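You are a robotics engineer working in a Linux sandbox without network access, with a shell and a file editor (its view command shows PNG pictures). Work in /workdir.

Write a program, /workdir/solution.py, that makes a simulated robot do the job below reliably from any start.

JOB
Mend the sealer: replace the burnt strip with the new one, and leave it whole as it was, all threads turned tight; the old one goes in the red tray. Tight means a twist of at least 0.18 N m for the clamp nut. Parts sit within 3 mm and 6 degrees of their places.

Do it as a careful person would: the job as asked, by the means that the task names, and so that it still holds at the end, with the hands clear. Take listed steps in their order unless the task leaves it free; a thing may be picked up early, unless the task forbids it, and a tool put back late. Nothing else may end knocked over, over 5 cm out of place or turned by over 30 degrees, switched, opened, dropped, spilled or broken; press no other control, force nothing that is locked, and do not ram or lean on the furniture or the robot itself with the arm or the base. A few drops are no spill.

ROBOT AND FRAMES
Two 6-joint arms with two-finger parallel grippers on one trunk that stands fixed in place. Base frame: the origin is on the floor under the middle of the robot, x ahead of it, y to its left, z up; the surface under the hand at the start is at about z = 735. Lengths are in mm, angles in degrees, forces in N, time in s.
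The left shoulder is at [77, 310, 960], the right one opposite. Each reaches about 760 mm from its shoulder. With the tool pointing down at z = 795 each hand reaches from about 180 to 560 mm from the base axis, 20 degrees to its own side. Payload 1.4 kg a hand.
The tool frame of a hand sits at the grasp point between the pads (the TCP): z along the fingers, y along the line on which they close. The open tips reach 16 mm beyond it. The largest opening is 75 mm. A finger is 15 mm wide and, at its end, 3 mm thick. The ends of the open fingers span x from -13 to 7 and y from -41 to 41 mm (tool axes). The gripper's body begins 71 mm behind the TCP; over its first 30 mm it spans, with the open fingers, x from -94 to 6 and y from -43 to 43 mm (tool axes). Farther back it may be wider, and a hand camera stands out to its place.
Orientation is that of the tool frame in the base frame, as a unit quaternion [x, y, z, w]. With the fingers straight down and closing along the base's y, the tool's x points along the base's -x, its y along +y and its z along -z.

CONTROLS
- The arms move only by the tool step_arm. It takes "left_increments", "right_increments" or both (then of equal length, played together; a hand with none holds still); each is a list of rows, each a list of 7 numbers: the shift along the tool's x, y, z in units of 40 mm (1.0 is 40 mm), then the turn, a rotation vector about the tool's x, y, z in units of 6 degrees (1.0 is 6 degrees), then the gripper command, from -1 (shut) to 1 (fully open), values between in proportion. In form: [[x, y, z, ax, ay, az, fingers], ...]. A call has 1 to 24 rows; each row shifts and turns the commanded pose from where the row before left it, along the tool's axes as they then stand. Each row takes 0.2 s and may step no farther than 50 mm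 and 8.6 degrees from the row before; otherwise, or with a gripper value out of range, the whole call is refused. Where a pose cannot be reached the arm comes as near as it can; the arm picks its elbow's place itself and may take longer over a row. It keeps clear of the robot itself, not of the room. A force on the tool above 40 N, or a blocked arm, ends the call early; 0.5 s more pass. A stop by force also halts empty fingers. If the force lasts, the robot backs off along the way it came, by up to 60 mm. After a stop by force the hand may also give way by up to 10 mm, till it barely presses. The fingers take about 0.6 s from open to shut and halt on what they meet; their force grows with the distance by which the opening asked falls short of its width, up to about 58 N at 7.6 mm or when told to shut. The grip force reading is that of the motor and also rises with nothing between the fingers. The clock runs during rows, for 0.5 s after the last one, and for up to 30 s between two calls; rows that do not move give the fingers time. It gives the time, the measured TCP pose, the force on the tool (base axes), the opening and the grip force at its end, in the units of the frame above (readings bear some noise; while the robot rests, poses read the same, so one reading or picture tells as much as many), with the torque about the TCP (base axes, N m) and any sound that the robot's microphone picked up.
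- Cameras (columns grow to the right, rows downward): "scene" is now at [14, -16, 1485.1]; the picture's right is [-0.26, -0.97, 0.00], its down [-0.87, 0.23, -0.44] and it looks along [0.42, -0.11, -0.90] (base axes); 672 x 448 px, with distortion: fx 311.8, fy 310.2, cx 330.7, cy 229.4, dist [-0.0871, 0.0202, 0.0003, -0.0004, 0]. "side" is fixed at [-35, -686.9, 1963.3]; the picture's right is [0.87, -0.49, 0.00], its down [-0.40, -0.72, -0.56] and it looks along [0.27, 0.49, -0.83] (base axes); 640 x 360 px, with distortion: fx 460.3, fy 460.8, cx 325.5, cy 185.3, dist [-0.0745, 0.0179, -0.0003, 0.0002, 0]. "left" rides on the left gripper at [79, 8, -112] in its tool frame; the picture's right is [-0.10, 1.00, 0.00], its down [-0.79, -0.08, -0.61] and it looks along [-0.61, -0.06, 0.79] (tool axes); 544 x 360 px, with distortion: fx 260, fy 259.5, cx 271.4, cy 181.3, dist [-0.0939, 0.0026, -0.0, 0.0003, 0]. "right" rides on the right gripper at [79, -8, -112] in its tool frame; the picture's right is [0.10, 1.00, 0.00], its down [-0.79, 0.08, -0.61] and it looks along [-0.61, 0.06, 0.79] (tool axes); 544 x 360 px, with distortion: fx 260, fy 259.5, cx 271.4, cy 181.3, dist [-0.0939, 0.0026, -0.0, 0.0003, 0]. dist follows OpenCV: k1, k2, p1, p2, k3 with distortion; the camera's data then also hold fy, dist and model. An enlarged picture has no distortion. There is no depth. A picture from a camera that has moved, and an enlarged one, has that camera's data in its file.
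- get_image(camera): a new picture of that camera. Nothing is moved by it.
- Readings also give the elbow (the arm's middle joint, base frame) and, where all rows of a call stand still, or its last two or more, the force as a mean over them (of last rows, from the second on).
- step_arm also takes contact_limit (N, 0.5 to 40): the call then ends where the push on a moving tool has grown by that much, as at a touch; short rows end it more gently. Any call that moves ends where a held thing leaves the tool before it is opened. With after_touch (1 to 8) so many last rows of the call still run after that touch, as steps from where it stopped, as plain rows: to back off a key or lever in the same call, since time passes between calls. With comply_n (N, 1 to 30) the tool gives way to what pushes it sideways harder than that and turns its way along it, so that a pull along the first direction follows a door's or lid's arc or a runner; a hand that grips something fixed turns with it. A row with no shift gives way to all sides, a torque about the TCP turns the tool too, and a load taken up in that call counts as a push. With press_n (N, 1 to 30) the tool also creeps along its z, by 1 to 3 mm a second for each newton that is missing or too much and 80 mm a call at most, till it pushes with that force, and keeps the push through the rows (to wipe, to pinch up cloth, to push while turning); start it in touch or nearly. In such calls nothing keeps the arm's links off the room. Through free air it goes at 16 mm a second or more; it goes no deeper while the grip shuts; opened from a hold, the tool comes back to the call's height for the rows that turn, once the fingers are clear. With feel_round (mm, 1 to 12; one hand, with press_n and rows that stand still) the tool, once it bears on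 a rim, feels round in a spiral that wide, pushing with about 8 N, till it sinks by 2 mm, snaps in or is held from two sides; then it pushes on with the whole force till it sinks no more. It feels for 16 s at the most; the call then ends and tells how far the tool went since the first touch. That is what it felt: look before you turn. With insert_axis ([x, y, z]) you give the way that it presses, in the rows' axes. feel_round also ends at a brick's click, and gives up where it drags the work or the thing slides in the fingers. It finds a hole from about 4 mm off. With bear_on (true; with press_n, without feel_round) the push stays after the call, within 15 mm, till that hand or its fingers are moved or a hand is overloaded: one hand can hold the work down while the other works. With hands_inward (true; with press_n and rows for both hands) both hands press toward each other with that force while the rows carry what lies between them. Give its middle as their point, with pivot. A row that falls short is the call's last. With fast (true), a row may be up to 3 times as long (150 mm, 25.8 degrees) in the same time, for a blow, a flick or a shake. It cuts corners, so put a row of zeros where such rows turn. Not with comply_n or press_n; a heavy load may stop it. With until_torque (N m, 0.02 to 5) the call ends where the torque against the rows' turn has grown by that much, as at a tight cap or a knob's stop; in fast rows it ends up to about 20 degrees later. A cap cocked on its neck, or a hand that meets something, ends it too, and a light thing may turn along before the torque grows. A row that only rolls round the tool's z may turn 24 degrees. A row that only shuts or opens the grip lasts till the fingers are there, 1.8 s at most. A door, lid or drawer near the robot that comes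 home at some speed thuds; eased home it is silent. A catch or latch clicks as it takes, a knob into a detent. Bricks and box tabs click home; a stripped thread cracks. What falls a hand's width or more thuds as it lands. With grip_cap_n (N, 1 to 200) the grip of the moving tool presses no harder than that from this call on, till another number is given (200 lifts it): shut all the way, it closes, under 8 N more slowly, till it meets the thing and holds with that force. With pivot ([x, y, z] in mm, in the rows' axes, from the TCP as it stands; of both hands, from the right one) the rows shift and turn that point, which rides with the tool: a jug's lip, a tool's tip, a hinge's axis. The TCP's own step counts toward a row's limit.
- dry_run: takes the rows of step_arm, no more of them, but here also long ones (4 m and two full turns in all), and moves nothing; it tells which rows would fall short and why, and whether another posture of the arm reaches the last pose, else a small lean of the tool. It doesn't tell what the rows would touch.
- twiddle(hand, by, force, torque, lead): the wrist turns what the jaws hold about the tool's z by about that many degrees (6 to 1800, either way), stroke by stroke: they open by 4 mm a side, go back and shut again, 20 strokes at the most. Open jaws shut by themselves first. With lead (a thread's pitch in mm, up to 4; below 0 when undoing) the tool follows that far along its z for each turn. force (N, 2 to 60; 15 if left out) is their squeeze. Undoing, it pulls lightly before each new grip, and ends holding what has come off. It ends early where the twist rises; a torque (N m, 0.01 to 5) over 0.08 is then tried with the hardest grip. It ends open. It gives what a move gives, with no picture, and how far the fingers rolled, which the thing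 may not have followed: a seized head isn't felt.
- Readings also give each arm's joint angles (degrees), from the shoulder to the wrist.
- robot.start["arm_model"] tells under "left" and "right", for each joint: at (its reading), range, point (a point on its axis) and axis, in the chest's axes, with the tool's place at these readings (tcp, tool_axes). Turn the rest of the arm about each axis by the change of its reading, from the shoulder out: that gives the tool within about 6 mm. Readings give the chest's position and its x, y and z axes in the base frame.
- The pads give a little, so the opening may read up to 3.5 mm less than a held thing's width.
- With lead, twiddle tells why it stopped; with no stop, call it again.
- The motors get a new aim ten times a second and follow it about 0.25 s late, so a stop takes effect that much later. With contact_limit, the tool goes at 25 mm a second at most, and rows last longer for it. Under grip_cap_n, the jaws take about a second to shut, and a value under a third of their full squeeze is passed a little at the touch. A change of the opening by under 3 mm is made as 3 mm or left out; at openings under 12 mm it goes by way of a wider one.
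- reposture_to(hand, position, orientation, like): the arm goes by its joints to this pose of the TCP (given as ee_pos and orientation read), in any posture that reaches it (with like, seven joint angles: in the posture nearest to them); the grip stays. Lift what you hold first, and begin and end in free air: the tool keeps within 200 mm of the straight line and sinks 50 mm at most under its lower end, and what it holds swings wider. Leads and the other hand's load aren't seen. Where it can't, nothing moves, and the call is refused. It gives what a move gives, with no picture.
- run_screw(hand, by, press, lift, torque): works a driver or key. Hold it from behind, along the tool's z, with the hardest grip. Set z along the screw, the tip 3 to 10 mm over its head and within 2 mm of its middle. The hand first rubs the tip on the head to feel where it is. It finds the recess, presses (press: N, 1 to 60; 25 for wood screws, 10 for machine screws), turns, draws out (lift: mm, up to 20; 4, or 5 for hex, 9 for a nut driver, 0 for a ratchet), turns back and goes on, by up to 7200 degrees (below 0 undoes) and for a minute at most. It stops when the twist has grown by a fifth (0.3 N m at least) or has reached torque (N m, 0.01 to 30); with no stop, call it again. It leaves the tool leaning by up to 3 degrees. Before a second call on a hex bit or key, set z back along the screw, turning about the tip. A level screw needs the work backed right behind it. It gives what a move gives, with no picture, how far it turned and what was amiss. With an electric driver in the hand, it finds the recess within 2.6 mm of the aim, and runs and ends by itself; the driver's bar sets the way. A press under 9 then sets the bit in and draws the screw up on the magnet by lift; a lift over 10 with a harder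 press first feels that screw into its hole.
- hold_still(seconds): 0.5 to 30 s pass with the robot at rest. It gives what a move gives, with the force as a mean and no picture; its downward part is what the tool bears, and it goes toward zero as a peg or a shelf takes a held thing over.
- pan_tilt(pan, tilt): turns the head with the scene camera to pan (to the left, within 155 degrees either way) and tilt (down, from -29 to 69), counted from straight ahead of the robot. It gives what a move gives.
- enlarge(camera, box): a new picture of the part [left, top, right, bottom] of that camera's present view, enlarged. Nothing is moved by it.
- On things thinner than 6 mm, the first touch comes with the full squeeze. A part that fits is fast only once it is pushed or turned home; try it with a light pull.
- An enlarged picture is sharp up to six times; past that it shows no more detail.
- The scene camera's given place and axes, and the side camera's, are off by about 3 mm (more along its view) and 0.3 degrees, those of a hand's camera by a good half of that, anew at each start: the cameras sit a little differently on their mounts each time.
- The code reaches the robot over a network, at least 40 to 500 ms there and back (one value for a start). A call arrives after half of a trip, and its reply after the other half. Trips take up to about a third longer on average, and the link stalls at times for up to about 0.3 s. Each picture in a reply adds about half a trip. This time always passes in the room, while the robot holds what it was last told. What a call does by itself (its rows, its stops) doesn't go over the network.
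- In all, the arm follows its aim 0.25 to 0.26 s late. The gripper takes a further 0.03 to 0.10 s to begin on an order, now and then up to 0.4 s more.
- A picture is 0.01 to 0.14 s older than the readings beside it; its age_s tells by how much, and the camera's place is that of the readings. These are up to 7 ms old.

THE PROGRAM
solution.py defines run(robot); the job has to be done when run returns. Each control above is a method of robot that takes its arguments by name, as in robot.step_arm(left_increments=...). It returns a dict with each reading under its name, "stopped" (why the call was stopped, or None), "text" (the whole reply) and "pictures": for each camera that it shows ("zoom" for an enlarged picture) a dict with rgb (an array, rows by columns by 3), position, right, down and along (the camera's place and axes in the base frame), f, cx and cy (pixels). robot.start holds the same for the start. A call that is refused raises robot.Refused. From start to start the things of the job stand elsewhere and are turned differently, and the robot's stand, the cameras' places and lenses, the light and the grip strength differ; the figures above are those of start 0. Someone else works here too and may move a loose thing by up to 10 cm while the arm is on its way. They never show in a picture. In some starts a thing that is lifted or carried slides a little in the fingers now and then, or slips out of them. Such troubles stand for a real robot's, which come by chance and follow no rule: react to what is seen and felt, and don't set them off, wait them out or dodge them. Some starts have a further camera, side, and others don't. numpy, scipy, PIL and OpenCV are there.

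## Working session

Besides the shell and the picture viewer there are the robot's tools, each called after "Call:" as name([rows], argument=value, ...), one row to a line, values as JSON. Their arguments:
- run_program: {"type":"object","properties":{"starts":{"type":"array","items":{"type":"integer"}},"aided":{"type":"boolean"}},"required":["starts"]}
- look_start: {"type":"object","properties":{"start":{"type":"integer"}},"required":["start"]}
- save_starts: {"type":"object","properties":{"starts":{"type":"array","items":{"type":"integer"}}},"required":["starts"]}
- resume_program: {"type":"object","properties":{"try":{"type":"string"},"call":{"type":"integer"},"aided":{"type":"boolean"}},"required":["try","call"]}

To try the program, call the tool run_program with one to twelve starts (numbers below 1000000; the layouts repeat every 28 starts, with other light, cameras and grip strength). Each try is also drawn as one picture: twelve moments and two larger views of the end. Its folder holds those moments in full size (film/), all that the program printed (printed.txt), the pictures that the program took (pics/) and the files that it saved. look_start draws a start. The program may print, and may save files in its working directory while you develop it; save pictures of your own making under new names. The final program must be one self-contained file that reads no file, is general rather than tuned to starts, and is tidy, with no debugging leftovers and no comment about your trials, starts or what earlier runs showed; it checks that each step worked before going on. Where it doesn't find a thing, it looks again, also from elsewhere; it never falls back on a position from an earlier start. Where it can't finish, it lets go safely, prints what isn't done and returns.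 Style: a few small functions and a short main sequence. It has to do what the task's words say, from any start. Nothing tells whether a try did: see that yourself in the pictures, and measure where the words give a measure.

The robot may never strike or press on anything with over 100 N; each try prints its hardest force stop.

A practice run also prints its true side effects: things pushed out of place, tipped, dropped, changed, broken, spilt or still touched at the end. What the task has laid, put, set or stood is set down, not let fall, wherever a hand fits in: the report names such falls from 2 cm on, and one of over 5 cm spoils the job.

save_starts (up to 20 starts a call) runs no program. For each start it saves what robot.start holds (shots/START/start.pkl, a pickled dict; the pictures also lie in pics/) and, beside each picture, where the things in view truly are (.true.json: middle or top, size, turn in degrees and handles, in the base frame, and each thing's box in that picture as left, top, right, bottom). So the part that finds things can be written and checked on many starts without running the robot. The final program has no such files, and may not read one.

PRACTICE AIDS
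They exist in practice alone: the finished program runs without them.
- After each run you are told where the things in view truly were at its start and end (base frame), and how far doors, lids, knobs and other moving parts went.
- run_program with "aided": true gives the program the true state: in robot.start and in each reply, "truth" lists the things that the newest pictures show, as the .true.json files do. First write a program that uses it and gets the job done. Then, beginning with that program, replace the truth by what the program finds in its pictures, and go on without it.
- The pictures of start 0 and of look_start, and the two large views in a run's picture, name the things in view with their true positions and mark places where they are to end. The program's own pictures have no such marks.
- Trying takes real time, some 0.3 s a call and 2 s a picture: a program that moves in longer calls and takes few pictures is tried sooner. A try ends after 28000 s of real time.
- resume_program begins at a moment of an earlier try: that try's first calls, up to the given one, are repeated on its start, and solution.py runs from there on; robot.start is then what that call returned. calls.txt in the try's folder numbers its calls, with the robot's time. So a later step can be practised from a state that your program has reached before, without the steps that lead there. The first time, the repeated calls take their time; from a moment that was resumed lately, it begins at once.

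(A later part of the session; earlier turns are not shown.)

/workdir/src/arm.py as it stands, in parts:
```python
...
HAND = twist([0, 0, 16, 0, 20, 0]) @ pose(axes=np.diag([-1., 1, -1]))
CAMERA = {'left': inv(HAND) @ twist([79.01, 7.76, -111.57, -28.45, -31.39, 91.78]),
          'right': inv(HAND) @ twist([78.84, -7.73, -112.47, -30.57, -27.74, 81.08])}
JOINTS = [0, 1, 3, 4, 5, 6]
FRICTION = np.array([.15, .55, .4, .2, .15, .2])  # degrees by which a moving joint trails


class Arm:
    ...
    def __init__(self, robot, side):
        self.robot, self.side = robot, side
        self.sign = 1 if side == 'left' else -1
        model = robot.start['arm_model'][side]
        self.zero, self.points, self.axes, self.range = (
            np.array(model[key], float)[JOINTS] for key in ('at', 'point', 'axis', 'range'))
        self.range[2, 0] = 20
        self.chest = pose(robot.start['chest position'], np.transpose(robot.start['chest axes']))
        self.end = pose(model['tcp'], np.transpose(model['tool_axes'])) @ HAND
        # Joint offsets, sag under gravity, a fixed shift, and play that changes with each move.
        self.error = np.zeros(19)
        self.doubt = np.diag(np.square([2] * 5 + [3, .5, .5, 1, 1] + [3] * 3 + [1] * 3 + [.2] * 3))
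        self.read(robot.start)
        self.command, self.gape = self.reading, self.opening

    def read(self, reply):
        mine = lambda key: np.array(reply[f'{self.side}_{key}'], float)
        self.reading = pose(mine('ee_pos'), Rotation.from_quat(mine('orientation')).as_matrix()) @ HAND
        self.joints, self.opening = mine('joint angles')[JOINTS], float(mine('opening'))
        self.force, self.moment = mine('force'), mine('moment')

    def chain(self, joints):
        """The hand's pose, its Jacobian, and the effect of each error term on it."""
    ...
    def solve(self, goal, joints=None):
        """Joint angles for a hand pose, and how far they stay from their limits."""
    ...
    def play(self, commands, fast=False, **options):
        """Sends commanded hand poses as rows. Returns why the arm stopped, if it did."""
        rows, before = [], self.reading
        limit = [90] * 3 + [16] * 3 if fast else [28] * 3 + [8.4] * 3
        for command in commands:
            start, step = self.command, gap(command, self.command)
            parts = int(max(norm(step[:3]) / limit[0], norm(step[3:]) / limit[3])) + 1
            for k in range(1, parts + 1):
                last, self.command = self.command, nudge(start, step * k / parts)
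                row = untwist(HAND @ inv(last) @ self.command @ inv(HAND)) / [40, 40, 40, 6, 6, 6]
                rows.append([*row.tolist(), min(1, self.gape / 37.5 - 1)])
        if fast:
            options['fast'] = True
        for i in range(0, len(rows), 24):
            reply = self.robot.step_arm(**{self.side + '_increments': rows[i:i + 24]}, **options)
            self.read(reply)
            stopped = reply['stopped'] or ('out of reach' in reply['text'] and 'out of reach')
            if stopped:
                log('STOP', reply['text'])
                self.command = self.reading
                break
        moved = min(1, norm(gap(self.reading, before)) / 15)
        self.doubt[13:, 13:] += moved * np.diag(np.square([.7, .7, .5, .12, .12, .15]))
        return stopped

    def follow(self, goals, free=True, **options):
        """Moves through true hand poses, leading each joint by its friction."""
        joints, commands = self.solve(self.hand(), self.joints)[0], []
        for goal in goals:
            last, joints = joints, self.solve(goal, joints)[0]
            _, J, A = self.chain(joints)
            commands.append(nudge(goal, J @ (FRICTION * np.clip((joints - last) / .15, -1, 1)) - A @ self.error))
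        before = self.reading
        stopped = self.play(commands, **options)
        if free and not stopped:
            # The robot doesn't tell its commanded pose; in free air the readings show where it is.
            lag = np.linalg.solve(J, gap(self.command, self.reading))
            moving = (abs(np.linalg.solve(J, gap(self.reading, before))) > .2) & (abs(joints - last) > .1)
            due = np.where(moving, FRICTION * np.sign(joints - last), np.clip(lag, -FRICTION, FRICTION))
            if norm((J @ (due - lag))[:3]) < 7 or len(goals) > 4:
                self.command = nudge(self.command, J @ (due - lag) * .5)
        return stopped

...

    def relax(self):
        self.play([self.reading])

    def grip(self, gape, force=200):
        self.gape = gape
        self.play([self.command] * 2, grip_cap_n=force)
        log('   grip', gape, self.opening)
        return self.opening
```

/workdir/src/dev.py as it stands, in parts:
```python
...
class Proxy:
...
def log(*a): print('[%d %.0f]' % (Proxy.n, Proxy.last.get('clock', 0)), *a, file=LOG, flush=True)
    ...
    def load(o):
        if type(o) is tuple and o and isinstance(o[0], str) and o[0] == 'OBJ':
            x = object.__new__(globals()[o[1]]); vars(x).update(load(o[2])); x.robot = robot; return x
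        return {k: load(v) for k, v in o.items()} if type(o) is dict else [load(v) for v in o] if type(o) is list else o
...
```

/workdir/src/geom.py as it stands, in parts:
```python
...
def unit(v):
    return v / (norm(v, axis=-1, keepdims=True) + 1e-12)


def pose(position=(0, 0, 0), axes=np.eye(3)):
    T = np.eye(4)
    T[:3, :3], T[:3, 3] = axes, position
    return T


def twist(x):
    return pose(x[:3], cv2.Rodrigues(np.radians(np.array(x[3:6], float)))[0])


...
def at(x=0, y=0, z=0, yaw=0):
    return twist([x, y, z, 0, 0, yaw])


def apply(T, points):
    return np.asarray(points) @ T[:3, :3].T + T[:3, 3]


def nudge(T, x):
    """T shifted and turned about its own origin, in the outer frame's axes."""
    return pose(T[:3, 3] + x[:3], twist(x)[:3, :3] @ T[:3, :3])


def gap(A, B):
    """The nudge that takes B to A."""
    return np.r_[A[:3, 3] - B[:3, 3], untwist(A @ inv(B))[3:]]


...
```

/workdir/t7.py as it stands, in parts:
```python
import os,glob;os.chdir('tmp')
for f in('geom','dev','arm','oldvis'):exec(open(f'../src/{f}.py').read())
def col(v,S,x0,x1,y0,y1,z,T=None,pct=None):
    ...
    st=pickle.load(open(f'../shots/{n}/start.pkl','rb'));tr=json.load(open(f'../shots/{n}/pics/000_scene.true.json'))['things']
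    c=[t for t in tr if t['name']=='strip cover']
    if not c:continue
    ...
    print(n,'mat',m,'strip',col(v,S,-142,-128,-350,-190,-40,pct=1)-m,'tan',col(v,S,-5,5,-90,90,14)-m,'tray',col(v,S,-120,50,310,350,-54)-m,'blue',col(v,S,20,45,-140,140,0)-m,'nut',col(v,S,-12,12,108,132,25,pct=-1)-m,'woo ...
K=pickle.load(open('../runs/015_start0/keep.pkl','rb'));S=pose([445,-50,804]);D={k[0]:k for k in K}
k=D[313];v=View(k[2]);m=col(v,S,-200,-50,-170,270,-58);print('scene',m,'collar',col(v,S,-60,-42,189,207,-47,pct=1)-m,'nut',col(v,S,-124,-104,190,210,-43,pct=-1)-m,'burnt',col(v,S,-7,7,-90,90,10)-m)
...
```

```bash
cd /workdir && cat > src/vision.py <<'EOF'

# ---------------------------------------------------------------- pictures

MAT_TINT = np.array([-.12, -.22])  # log(red / green) and log(blue / green) of the green mat
TONES = {  # how much a tint belongs to one of the sealer's plain colours, from 0 to 1
    'blue': lambda r, b: np.clip((b - r - .15) / .5, 0, 1),
    'tan': lambda r, b: np.clip((r - b - .1) / .6, 0, 1),
    'red': lambda r, b: np.clip((r - .3) / .4, 0, 1),
    'green': lambda r, b: np.clip((.25 - r) / .4, 0, 1) * np.clip((.15 - b) / .2, 0, 1)}


def sample(image, pixels):
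    return cv2.remap(image, pixels.astype(np.float32), None, cv2.INTER_LINEAR)


class View:
    """A picture with its camera's lens and pose, and a mask of where it shows the room."""

    def __init__(self, picture, camera=None):
        axes = np.transpose([picture['right'], picture['down'], picture['along']])
        stated = pose(picture['position'], Rotation.from_matrix(axes).as_matrix())
        self.camera = stated if camera is None else camera
        self.focal = np.array([picture['f'], picture.get('fy', picture['f'])])
        self.centre = np.array([picture['cx'], picture['cy']])
        self.lens = np.array(picture.get('dist', [0] * 5), float)
        self.rgb = picture['rgb'].astype(np.float32)
        r, g, b = cv2.split(np.log(cv2.GaussianBlur(self.rgb, (0, 0), .7) + 8))
        self.tint = np.dstack([r - g, b - g, (r + g + b) / 3])
        self.free = np.zeros(r.shape, np.float32)
        self.free[1:-1, 1:-1] = 1

    def project(self, points):
        seen = apply(inv(self.camera), points)
        xy = seen[..., :2] / np.maximum(seen[..., 2:], 1e-3)
        k1, k2, p1, p2, _ = self.lens
        r2 = np.minimum((xy * xy).sum(-1, keepdims=True), 2.6)
        xy = np.clip(xy, -9, 9)
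        bent = xy * (1 + k1 * r2 + k2 * r2 * r2) + 2 * xy[..., :1] * xy[..., 1:] * [p1, p2]
        return self.centre + self.focal * (bent + (r2 + 2 * xy * xy) * [p2, p1])

    def mask(self, corners):
        outline = cv2.convexHull(self.project(corners).astype(np.int32))
        cv2.fillConvexPoly(self.free, outline, 0)
        cv2.polylines(self.free, [outline], True, 0, int(self.focal[0] / 45))

    def likeness(self, colour):
        """How much each pixel has a colour, which is given relative to the mat's."""
        green = norm(self.tint[..., :2] - MAT_TINT, axis=2) < .12
        mat = np.median(self.tint[green], 0) if green.sum() > 200 else np.r_[MAT_TINT, 4.4]
        red, blue, light = cv2.split((self.tint - mat).astype(np.float32))
        (r, b), spread, (darkest, lightest) = colour
        off = np.maximum(darkest - light, 0) + np.maximum(light - lightest, 0)
        return np.exp(-((red - r) ** 2 + (blue - b) ** 2) / (2 * spread ** 2) - off ** 2 / .06)


def search(view, colour, size, frame, level, span, usable):
    """Finds an upright patch of a colour and size, within span of a frame's origin.

    usable(points) weighs the places, from 0 to 1. Returns the best pose and its score."""
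    step, (length, width, height) = 2, size
    x, y = np.meshgrid(*(np.arange(-half, half + 1, step) for half in span), indexing='ij')
    points = apply(frame, np.dstack([x, y, np.full(x.shape, level + .75 * height)]))
    pixels = view.project(points)
    free = sample(view.free, pixels)
    match = sample(view.likeness(colour), pixels) * free
    weight = usable(points)
    reach = int(length / 2 + 16) // step * step
    u, v = np.meshgrid(*[np.arange(-reach, reach + 1, step)] * 2, indexing='ij')
    best = -1, None
    for yaw in range(0, 180, 2) if length > width else [0]:
        along, across = apply(at(yaw=-yaw), np.dstack([u, v, u * 0])).transpose(2, 0, 1)[:2]
        outside = (np.maximum(abs(along) - length / 2, abs(across) - width / 2) if length > width
                   else np.hypot(u, v) - width / 2)
        inner, rim = outside < 0, (outside > 3) & (outside < 14)
        kernel = (inner / inner.sum() - rim / rim.sum()).astype(np.float32)
        score = cv2.filter2D(match, -1, kernel, borderType=cv2.BORDER_CONSTANT) * weight
        i = np.unravel_index(score.argmax(), score.shape)
        if score[i] > best[0]:
            best = score[i], frame @ at(x[i], y[i], level, yaw)
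    return best[1], best[0]


# An edge set is an array [points, outward normals, tangents] x count x 3, in a thing's frame.

def box_edges(eye, low, high, spacing, radius=0, creases=False):
    """The outline of a box with rounded edges, as seen from eye."""
    low, high, axes, edges = np.add(low, radius), np.subtract(high, radius), np.eye(3), []
    for a, sb, sc in itertools.product(range(3), (-1, 1), (-1, 1)):
        b, c = (a + 1) % 3, (a + 2) % 3
        corner = axes[b] * (high if sb > 0 else low) + axes[c] * (high if sc > 0 else low)
        faces = int(sb * (eye - corner)[b] > 0) + int(sc * (eye - corner)[c] > 0)
        if faces == 1 or faces == 2 and creases:
            normal = unit(np.cross(axes[a], eye - corner))
            normal *= 1 if normal @ (sb * axes[b] + sc * axes[c]) > 0 else -1
            stops = np.linspace(low[a], high[a], int((high - low)[a] / spacing) + 2)[1:-1]
            edges += [(corner + radius * normal + s * axes[a], normal, axes[a]) for s in stops]
    return np.reshape(edges, (-1, 3, 3)).transpose(1, 0, 2)


def flat_edges(low, high, z, spacing):
    """The outline of a level rectangle."""
    above = np.r_[np.add(low, high) / 2, z + 1e4]
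    return box_edges(above, (*low, z), (*high, z), spacing)


def ring_edges(centre, radius, count):
    angle = np.linspace(0, 2 * np.pi, count, endpoint=False)
    normal = np.c_[np.cos(angle), np.sin(angle), 0 * angle]
    return np.array([centre + radius * normal, normal, np.cross([0, 0, 1], normal)])


def hidden(eye, points, low, high):
    """Whether a box stands between the eye and each point."""
    ray = points - eye + 1e-6
    a, b = (np.array(low) - eye) / ray, (np.array(high) - eye) / ray
    enter, leave = np.minimum(a, b).max(-1), np.maximum(a, b).min(-1)
    return (enter < leave) & (enter < 1) & (leave > 0)


def trace(view, place, shape, pivot):
    """A shape's edge points in the picture, their normals, and how a nudge about pivot moves them."""
    sets = shape(apply(inv(place), view.camera[:3, 3]))
    points, normals, tangents = np.concatenate([edges for _, edges in sets], 1) @ place[:3, :3].T
    tones = np.concatenate([[tone] * edges.shape[1] for tone, edges in sets])
    points += place[:3, 3]
    pixels = view.project(points)
    shift = lambda step: view.project(points + step) - pixels
    across = unit(shift(tangents * .1))[:, ::-1] * [1, -1]
    across *= np.where((shift(normals * .1) * across).sum(1) < 0, -1, 1)[:, None]
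    slope = np.stack([(shift(axis * .01) * across).sum(1) * 100 for axis in np.eye(3)], 1)
    J = np.c_[slope, np.radians(np.cross(points - pivot, slope))]
    near = (pixels > -30).all(1) & (pixels < np.add(view.free.shape[::-1], 30)).all(1)
    return pixels[near], across[near], J[near], tones[near]


def contrast(view, pixels, across, tones, reach):
    """How strong an edge lies at each offset from each point, and where that can be seen."""
    probes = pixels[:, None] + across[:, None] * np.arange(-reach - 3, reach + 4)[:, None]
    step = lambda rows: cv2.filter2D(rows, -1, np.array([[1, 1, 1, 0, -1, -1, -1]]) / 3)[:, 3:-3]
    tint = sample(view.tint, probes)
    strength = np.tanh(norm(step(tint), axis=2) / .25)
    for tone, shade in TONES.items():
        if tone in tones:
            strength[tones == tone] = np.maximum(step(shade(tint[..., 0], tint[..., 1])), 0)[tones == tone]
    free = cv2.erode(sample(view.free, probes), np.ones((1, 7)))[:, 3:-3] > .99
    return strength * free, free


def crossing(view, pixels, across):
    """Moves rough edge points to where the colour is halfway between the two sides."""
    offsets = np.arange(-3, 3.1, .5)
    for _ in range(2):
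        colours = sample(view.rgb, pixels[:, None] + across[:, None] * offsets[:, None])
        inner, outer = colours[:, :2].mean(1, keepdims=True), colours[:, -2:].mean(1, keepdims=True)
        share = ((colours - outer) * (inner - outer)).sum(2) / (((inner - outer) ** 2).sum(2) + 1)
        pixels = pixels + across * (np.clip(share, 0, 1).mean(1, keepdims=True) - .5) * 6.5
    return pixels


def fit(view, guess, shape, doubt, pivot):
    """Lays a shape's edges on the picture's, starting from a guess with a covariance about pivot.

    Returns the pose, its covariance, the share of the visible edge that matched, and its count."""
    placed = lambda x: pose(pivot) @ twist(x) @ pose(-pivot) @ guess
    random, x, prior, spread = np.random.default_rng(0), np.zeros(6), inv(doubt), doubt
    for _ in range(2):
        pixels, across, J, tones = trace(view, placed(x), shape, pivot)
        if len(pixels) < 10:
            return guess, doubt, 0, 0
        reach = int(np.clip(3.5 * np.percentile(((J @ spread) * J).sum(1), 80) ** .5, 12, 70))
        strength, step = contrast(view, pixels, across, tones, reach)[0], np.zeros(6)
        for blur in reach / np.array([5, 6, 8, 12]):
            soft = gaussian_filter1d(strength, blur, axis=1) * blur
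            soft[:, [0, -1]] = 0
            tries = random.multivariate_normal(step, spread, 1500)
            columns = np.clip(np.rint(tries @ J.T).astype(int) + reach, 0, 2 * reach)
            gain = soft[np.arange(len(soft)), columns].sum(1) - (((tries + x) @ prior) * (tries + x)).sum(1) / 2
            best = tries[np.argsort(-gain)[:40]]
            step, spread = best.mean(0), np.cov(best.T) * 1.5
        x, spread = x + step, spread * 4 + doubt * .01
    for reach, scale in (8, 3), (5, 1.5), (3, .8), (3, .6):
        pixels, across, J, tones = trace(view, placed(x), shape, pivot)
        if len(pixels) < 10:
            return guess, doubt, 0, 0
        strength, free = contrast(view, pixels, across, tones, reach)
        peak, seen = strength.argmax(1) - reach, free.all(1)
        found = seen & (strength.max(1) > .35) & (abs(peak) < reach)
        offset = ((crossing(view, pixels + across * peak[:, None], across) - pixels) * across).sum(1)
        step = np.zeros(6)
        for _ in range(5):
            weight = found / (1 + ((offset - J @ step) / scale) ** 2)
            information = J.T @ (J * weight[:, None]) + prior
            step = np.linalg.solve(information, J.T @ (weight * offset) - prior @ x)
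        x = x + step
    matched = found & (abs(offset - J @ step) < 1.3)
    log_fit(view, pixels + across * (J @ step)[:, None], matched, seen)
    return placed(x), inv(information), matched.sum() / max(seen.sum(), 1), matched.sum()

EOF
cat > src/things.py <<'EOF'

# ---------------------------------------------------------------- the things

# The sealer's frame lies on its top, midway between the studs, with y along them and x toward
# the lid. A part's frame lies in the middle of its underside, with x along its length.
TABLE = 735
MAT = -58                               # the mat's top
MAT_LOW, MAT_HIGH = (-210.8, -417.2), (110.6, 417.2)
STUD, STUD_TOP, PIN_TOP = 120, 27, 9
BODY = (-29.8, -150, -53.5), (69.9, 150, 0)
LID = (55.6, -109.4, 40.8), (71.9, 109.4, 69.7)
PAD = (52.2, -97.7, 48.5), (55.6, 97.7, 62.1)
KNOB = (-42, -92, -44), (-29, -64, -14)
LEGS = [((56, y - 14, 1), (73, y + 14, 40)) for y in (-70, 70)]
CLAMPS = [((-15, y - 17, 1), (15, y + 17, 32)) for y in (-STUD, STUD)]
BLUE = (-.28, .5), .16, (-1, 1)


def sealer_shape(eye):
    sets = [('blue', box_edges(eye, *BODY, 6, 5.4), [LID, PAD]),
            ('blue', box_edges(eye, *LID, 8, 3.2), [BODY, PAD]),
            ('red', box_edges(eye, *PAD, 5, .5), [BODY] + [LID] * int(eye[0] > 56)),
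            ('green', flat_edges(MAT_LOW, MAT_HIGH, MAT - .7, 14), [BODY, LID, PAD])]
    blocked = lambda points, boxes: np.any(
        [hidden(eye, points, np.subtract(low, 1), np.add(high, 1)) for low, high in boxes], 0)
    return [(tone, edges[:, ~blocked(edges[0], boxes + LEGS + CLAMPS + [KNOB])])
            for tone, edges, boxes in sets]


def disc_shape(radius, height, hole):
    def shape(eye):
        foot = ring_edges([0, 0, 0], radius, 40)
        facing = ((eye - foot[0]) * foot[1]).sum(1) > 0
        toward, turn = np.arctan2(eye[1], eye[0]), np.arccos(min(1, radius / norm(eye[:2])))
        normals = [np.array([np.cos(a), np.sin(a), 0]) for a in (toward - turn, toward + turn)]
        sides = [(radius * n + [0, 0, z], n, [0, 0, 1]) for n in normals for z in np.arange(2, height - 1, 2)]
        return [('any', edges) for edges in (ring_edges([0, 0, height], radius, 48), foot[:, facing],
                                             ring_edges([0, 0, height], hole, 16), np.transpose(sides, (1, 0, 2)))]
    return shape


def strip_shape(eye):
    body = box_edges(eye, (-96, -7, 0), (96, 7, 10), 2.5, creases=True)
    holes = [ring_edges([x, 0, 10], 3, 16) for x in (-85, 85)]
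    return [('any', edges) for edges in (body, flat_edges((-80, -2), (80, 2), 10, 3.9), *holes)]


def cover_shape(eye):
    end = np.sign(eye[0])
    tab = flat_edges((end * 119 - 17, -12.4), (end * 119 + 17, 12.4), 4, 2.5)
    return [('tan', box_edges(eye, (-101.7, -12.55, 11.35), (101.7, 12.55, 14), 2, .3)),
            ('any', tab[:, abs(tab[0, :, 0]) > 104]), ('any', ring_edges([end * STUD, 0, 4], 4.1, 20))]


class Part:
    """A loose thing: what it looks like, how it can be gripped, and where it was last seen."""

    def __init__(self, name, size, colour, shape=None, patch=None, grip=(0, 0)):
        self.name, self.size, self.colour, self.shape = name, size, colour, shape
        self.patch, self.round, self.pose = patch or size, size[0] == size[1], None
        # Long parts are held toward the camera's end, so that this end shows beside the fingers.
        offset, height = grip
        self.grips = [at(yaw=yaw) @ at(-offset, 0, height)
                      for yaw in (range(-105, 106, 15) if self.round else (0, 180))]
        self.gape = size[1] + 16

    def distance(self, points):
        """How far points stay outside the column that reaches from the floor to the part's top."""
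        local = apply(inv(self.pose), points)
        return np.max([abs(local[..., 0]) - self.size[0] / 2, abs(local[..., 1]) - self.size[1] / 2,
                       local[..., 2] - self.size[2]], 0)


def make_parts():
    pale, dark = ((.19, .1), .09, (.3, 3)), ((.18, .14), .1, (-3, -.3))
    parts = [Part('new strip', (192, 14, 10), pale, strip_shape, grip=(30, 4)),
             Part('burnt strip', (192, 14, 10), ((.31, .05), .1, (-1.5, .2)), strip_shape, grip=(30, 4)),
             Part('cover', (272, 25, 14), ((.41, -.29), .1, (-.3, 3)), cover_shape, (203, 25, 18), (60, 5)),
             Part('tray', (240, 85, 26), ((1.1, .05), .3, (-1.5, 1)))]
    for side in 'left', 'right':
        parts += [Part(side + ' collar', (26, 26, 11), pale, disc_shape(13, 11, 3.4), grip=(0, 4.5)),
                  Part(side + ' nut', (27, 27, 15), dark, disc_shape(13.3, 15, 3.3), grip=(0, 5))]
    return {part.name: part for part in parts}

EOF
python3 - <<'EOF'
s=open('/workdir/src/arm.py').read()
s=s.replace("""FRICTION = np.array([.15, .55, .4, .2, .15, .2])  # degrees by which a moving joint trails
""","""FRICTION = np.array([.3, .55, .4, .2, .15, .2])  # degrees by which a moving joint trails
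SLACK = .145  # degrees of play, each way, between the first joint and its motor
FINGER = apply(inv(HAND), [(6.5, 0, 16), (-6, 0, 16), (6.5, 3.5, 16), (-6, 3.5, 16), (-55, 0, -30), (7, 24, -56),
                           (-95, 24, -56), (7, 0, -71), (-95, 0, -71), (7, 24, -71)])
PALM = apply(inv(HAND), list(itertools.product((7, -95), (-50, 50), (-66, -110))))
""")
s=s.replace("""        self.read(robot.start)
""","""        self.motor, self.slack = 0, 0
        self.read(robot.start)
        self.slack = 0
""")
s=s.replace("""        self.reading = pose(mine('ee_pos'), Rotation.from_quat(mine('orientation')).as_matrix()) @ HAND
        self.joints, self.opening = mine('joint angles')[JOINTS], float(mine('opening'))
        self.force, self.moment = mine('force'), mine('moment')
""","""        stated = pose(mine('ee_pos'), Rotation.from_quat(mine('orientation')).as_matrix()) @ HAND
        self.joints, self.opening = mine('joint angles')[JOINTS], float(mine('opening'))
        self.force, self.moment = mine('force'), mine('moment')
        T, J, _ = self.chain(self.joints)
        self.swing(self.joints[0] + np.linalg.solve(J, gap(stated, T))[0] - self.motor)
        self.reading = nudge(stated, J[:, 0] * self.slack)

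    def swing(self, angle):
        self.motor, self.slack = self.motor + angle, np.clip(self.slack - angle, -SLACK, SLACK)
""")
s=s.replace("""            self.read(reply)
            stopped = reply['stopped'] or ('out of reach' in reply['text'] and 'out of reach')
            if stopped:
                log('STOP', reply['text'])
                self.command = self.reading
                break
""","""            stopped = reply['stopped'] or ('out of reach' in reply['text'] and 'out of reach')
            if stopped:
                log('STOP', stopped, [line for line in reply['text'].split('\\n') if not line.startswith(('left_', 'right_', 'chest', 'head'))])
                break
        self.read(reply)
        if stopped:
            self.command = self.reading
""")
s=s.replace("np.diag(np.square([.7, .7, .5, .12, .12, .15]))","np.diag(np.square([.5, .5, .4, .1, .1, .1]))")
s=s.replace("""            _, J, A = self.chain(joints)
            commands""","""            _, J, A = self.chain(joints)
            if goal is not goals[-1]:
                self.swing(joints[0] - last[0])
            commands""")
s=s[:s.index("    def relax")]+'''    def relax(self):
        self.play([self.reading])

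    def grip(self, gape, force=200):
        self.gape = gape
        self.play([self.command], grip_cap_n=force)
        log('   grip', gape, self.opening)

    def view(self, around=None):
        """A picture from the hand's camera; with around, enlarged on those points."""
        hand = self.hand()
        camera = hand @ CAMERA[self.side]
        if around is None:
            picture = self.robot.get_image(camera=self.side)['pictures'][self.side]
        else:
            pixels = self.wide.project(apply(self.wide.camera @ inv(camera), around))
            low = np.clip(pixels.min(0), 0, [430, 270])
            high = np.clip(pixels.max(0), low + [110, 85], [544, 360])
            picture = self.robot.enlarge(camera=self.side, box=[int(v) for v in (*low, *high)])['pictures']['zoom']
        view = View(picture, camera)
        log_view(self, picture, view)
        for side in -1, 1:
            view.mask(apply(hand, (FINGER + [0, self.opening / 2, 0]) * [1, side, 1]))
        view.mask(apply(hand, PALM))
        return view

    def calibrate(self, sealer):
        """Looks at the sealer to learn where the hand truly is. Tells whether it was seen well."""
        hand, A = self.hand(), self.chain(self.joints)[2]
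        doubt = A @ self.doubt @ A.T
        seen, blur, share, count = fit(self.view(), sealer, sealer_shape, doubt * 2.5, hand[:3, 3])
        miss = gap(sealer @ inv(seen) @ hand, hand)
        log('look', miss, count, round(share, 2), 'tip', gap(sealer @ inv(seen) @ hand, sealer)[:3])
        if share < .5 or count < 40:
            return False
        gain = self.doubt @ A.T @ inv(doubt + blur)
        self.error, self.doubt = self.error + gain @ miss, self.doubt - gain @ A @ self.doubt
        return True

'''
s=s.replace("""        self.command, self.gape = self.reading, self.opening
""","""        self.command, self.gape = self.reading, self.opening
        self.wide = View(robot.start['pictures'][side])
""")
open('/workdir/src/arm.py','w').write(s)
s=open('/workdir/src/dev.py').read()
s+='''
KEEP = []; DRAW = True; FITS = []
def log_view(arm, picture, view):
    view.n = Proxy.n; KEEP.append(dict(n=Proxy.n, side=arm.side if arm else 'scene', picture=picture, camera=view.camera, opening=arm.opening if arm else 0, truth=Proxy.truth))
def log_fit(view, pixels, matched, seen):
    im = cv2.resize(np.clip(view.rgb[..., ::-1] * (.6 + .4 * view.free[..., None]), 0, 255).astype(np.uint8), None, fx=2, fy=2, interpolation=cv2.INTER_CUBIC)
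    for u, m, s in zip(pixels, matched, seen):
        cv2.circle(im, tuple(int((a + .5) * 32 - 8) for a in u), 24, (0, 255, 0) if m else (0, 0, 255) if s else (255, 255, 0), -1, cv2.LINE_AA, 4)
    FITS.append(im); del FITS[:-16]
    if DRAW: cv2.imwrite('fit_%04d_%d.jpg' % (getattr(view, 'n', 0), len(pixels)), im)
'''
open('/workdir/src/dev.py','w').write(s)
EOF
cat > t8.py <<'EOF'
import os,time;os.chdir('tmp')
for f in('geom','dev','vision','things','arm'):exec(open(f'../src/{f}.py').read())
DRAW=False
K=pickle.load(open('../runs/015_start0/keep.pkl','rb'));S=pose([445,-50,804]);D={k[0]:k for k in K};P=make_parts()
def mk(k):
    hand=k[3];view=View(k[2],hand@CAMERA[k[1]])
    for side in -1, 1: view.mask(apply(hand, (FINGER + [0, k[4] / 2, 0]) * [1, side, 1]))
    view.mask(apply(hand, PALM));return view
def tp(k,name,near):
    t=min((t for t in k[5] if t['name']==name),key=lambda t:norm(np.subtract(t['centre'],near)));return at(*t['centre'][:2],t['centre'][2]-t['size'][2]/2,t['yaw']+180 if t['size'][0]>30 else 0)
rng=np.random.default_rng(0)
for n,name,pn in((233,'clamp nut','left nut'),(237,'clamp nut','left nut'),(245,'clamp nut','left nut'),(258,'clamp collar','left collar'),(261,'clamp collar','left collar'),(269,'clamp collar','left collar'),(283,'strip cover','cover'),(287,'strip cover','cover'),(295,'strip cover','cover'),(298,'burnt strip','burnt strip'),(302,'burnt strip','burnt strip'),(142,'clamp nut','left nut')):
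    k=D[n];v=mk(k);T=tp(k,name,k[3][:3,3]);out=[]
    for i in range(3):
        t=time.time();G=nudge(T,rng.normal(0,1,6)*[2,2,2,.5,.5,1]*(i>0));R,c,sh,cnt=fit(v,G,P[pn].shape,np.diag([3,3,3,1.5,1.5,2])**2.,k[3][:3,3]*0+T[:3,3]);print(n,pn,gap(R,T),round(sh,2),cnt,round(time.time()-t,2))
        if i<2:FITS.pop()
ims=[cv2.resize(f,(700,460)) for f in FITS];cv2.imwrite('a.png',np.vstack([np.hstack(ims[i:i+3]) for i in range(0,12,3)]))
for n in(138,140,149,236,251,260,275,282,286,298,301,307):
    k=D[n];R,c,sh,cnt=fit(mk(k),nudge(S,rng.normal(0,1,6)*[2,2,2,.5,.5,1]),sealer_shape,np.diag([4,4,4,1.5,1.5,2])**2.,k[3][:3,3]);print(n,gap(S@inv(R)@k[3],k[3]),round(sh,2),cnt,np.sqrt(np.diag(c)))
EOF
export OMP_NUM_THREADS=1; python3 t8.py
```

```text
233 left nut [-1.51  3.39  3.25 -0.73 -2.15  0.03] 0.24 15 0.02
233 left nut [ 0.66  4.67  2.38 -1.44 -0.25  0.09] 0.18 10 0.02
233 left nut [-3.78 -4.21 -5.56 -3.99 -0.7  -0.24] 0.25 19 0.02
237 left nut [ 1.67 -0.4   2.19 -0.    0.2  -0.01] 0.04 2 0.02
237 left nut [ 3.12 -0.38 -0.49 -0.17  1.14  0.19] 0.63 37 0.02
237 left nut [ 4.98 -6.06  2.93  1.04  2.41  0.45] 0.14 9 0.02
245 left nut [2.14 0.19 1.19 0.13 1.17 0.  ] 0.78 73 0.02
245 left nut [2.03 0.21 1.36 0.22 0.97 1.93] 0.81 76 0.02
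245 left nut [2.27 0.18 1.1  0.04 0.91 0.6 ] 0.8 75 0.02
258 left collar [ 3.94  4.29  2.85 -0.9  -0.61  0.01] 0.22 13 0.02
258 left collar [-0.03 -1.88 -0.81  0.23  0.18 -0.25] 0.66 35 0.02
258 left collar [-12.94   2.14   2.01   0.24  -1.41   0.93] 0.14 6 0.02
261 left collar [ 0.29 -1.16 -0.47  0.81  0.61 -0.  ] 0.98 52 0.02
261 left collar [ 0.3  -0.86 -0.26  0.88  0.67 -1.1 ] 0.96 50 0.02
261 left collar [ 0.3  -0.97 -0.33  0.95  0.61  1.72] 0.98 52 0.02
269 left collar [ 3.62  2.01  0.43 -0.16 -0.42  0.  ] 0.97 87 0.02
269 left collar [ 3.68  1.99  0.36 -0.33 -0.43  1.04] 0.97 87 0.02
269 left collar [ 3.54  1.99  0.52 -0.31 -0.42  0.68] 0.97 87 0.02
283 cover [-0.75  0.83 -1.21 -0.31  0.49  0.21] 0.79 55 0.02
283 cover [-0.76  0.87 -1.01 -0.19  0.56  0.21] 0.79 55 0.02
283 cover [-0.68  0.82 -1.27 -0.34  0.43  0.18] 0.79 55 0.02
287 cover [-1.03  0.1  -1.31 -0.81  1.22  0.08] 0.76 53 0.02
287 cover [-1.09  0.13 -1.24 -0.76  1.34  0.1 ] 0.76 53 0.02
287 cover [-1.17  0.13 -1.27 -0.78  1.35  0.14] 0.76 53 0.02
295 cover [ 1.54 -0.12 -0.34 -0.21  0.1  -0.09] 0.98 181 0.03
295 cover [ 1.54 -0.14 -0.42 -0.26  0.09 -0.08] 0.98 182 0.04
295 cover [ 1.52 -0.19 -0.53 -0.36  0.11 -0.08] 0.98 182 0.04
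298 burnt strip [ 0.31  0.89 -1.39 -0.08  0.14 -0.04] 0.93 346 0.05
298 burnt strip [ 0.34  1.22  0.05  1.14  0.48 -0.08] 0.92 340 0.04
298 burnt strip [ 0.31  1.11 -1.75  0.02 -0.13 -0.05] 0.94 348 0.05
302 burnt strip [ 0.16  1.77 -0.5   0.72 -0.18  0.  ] 0.96 182 0.04
302 burnt strip [ 0.17  1.79 -0.58  0.7  -0.3   0.01] 0.96 181 0.04
302 burnt strip [ 0.17  1.87 -0.39  0.87 -0.24 -0.  ] 0.96 181 0.04
142 left nut [-0.01 -1.4  -0.88  0.37 -0.48  0.  ] 0.71 67 0.02
142 left nut [ 0.04 -1.46 -0.91  0.16 -0.72  1.39] 0.72 68 0.02
142 left nut [ 0.31 -0.4  -0.04  0.91 -0.79  0.54] 0.72 68 0.02
138 [-0.12  0.26 -0.15 -0.02 -0.06  0.01] 0.83 185 [0.63 0.44 0.42 0.09 0.19 0.1 ]
140 [-0.35 -0.53  0.14  0.11 -0.17  0.08] 0.73 106 [0.51 0.58 0.35 0.12 0.18 0.13]
149 [ 0.32 -0.07 -0.58 -0.25  0.16  0.15] 0.96 107 [0.16 0.23 0.28 0.2  0.08 0.11]
236 [-0.65 -0.01 -0.29 -0.1  -0.39 -0.04] 0.91 192 [0.42 0.26 0.34 0.1  0.24 0.11]
251 [-0.39  0.21 -0.27 -0.25 -0.16  0.05] 0.99 129 [0.18 0.22 0.26 0.09 0.08 0.09]
260 [-0.    0.1  -0.21 -0.09  0.02  0.08] 0.96 109 [0.18 0.24 0.27 0.12 0.09 0.13]
275 [-0.13 -0.65 -0.02 -0.01 -0.04 -0.14] 0.92 128 [0.19 0.45 0.29 0.16 0.1  0.1 ]
282 [ 0.04 -0.17 -0.04  0.04 -0.01 -0.11] 0.92 84 [0.12 0.45 0.13 0.15 0.08 0.11]
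286 [ 0.14  0.35 -0.26  0.11  0.08 -0.08] 0.96 115 [0.16 0.44 0.2  0.14 0.09 0.11]
298 [-0.03  0.05 -0.02  0.04 -0.03  0.01] 0.91 120 [0.16 0.33 0.23 0.15 0.1  0.1 ]
301 [-0.01  0.04  0.    0.03 -0.02  0.01] 0.9 103 [0.12 0.33 0.13 0.13 0.09 0.09]
307 [ 0.13  0.01  0.35 -0.15  0.29 -0.11] 0.66 84 [0.34 0.23 0.41 0.19 0.34 0.14]
```

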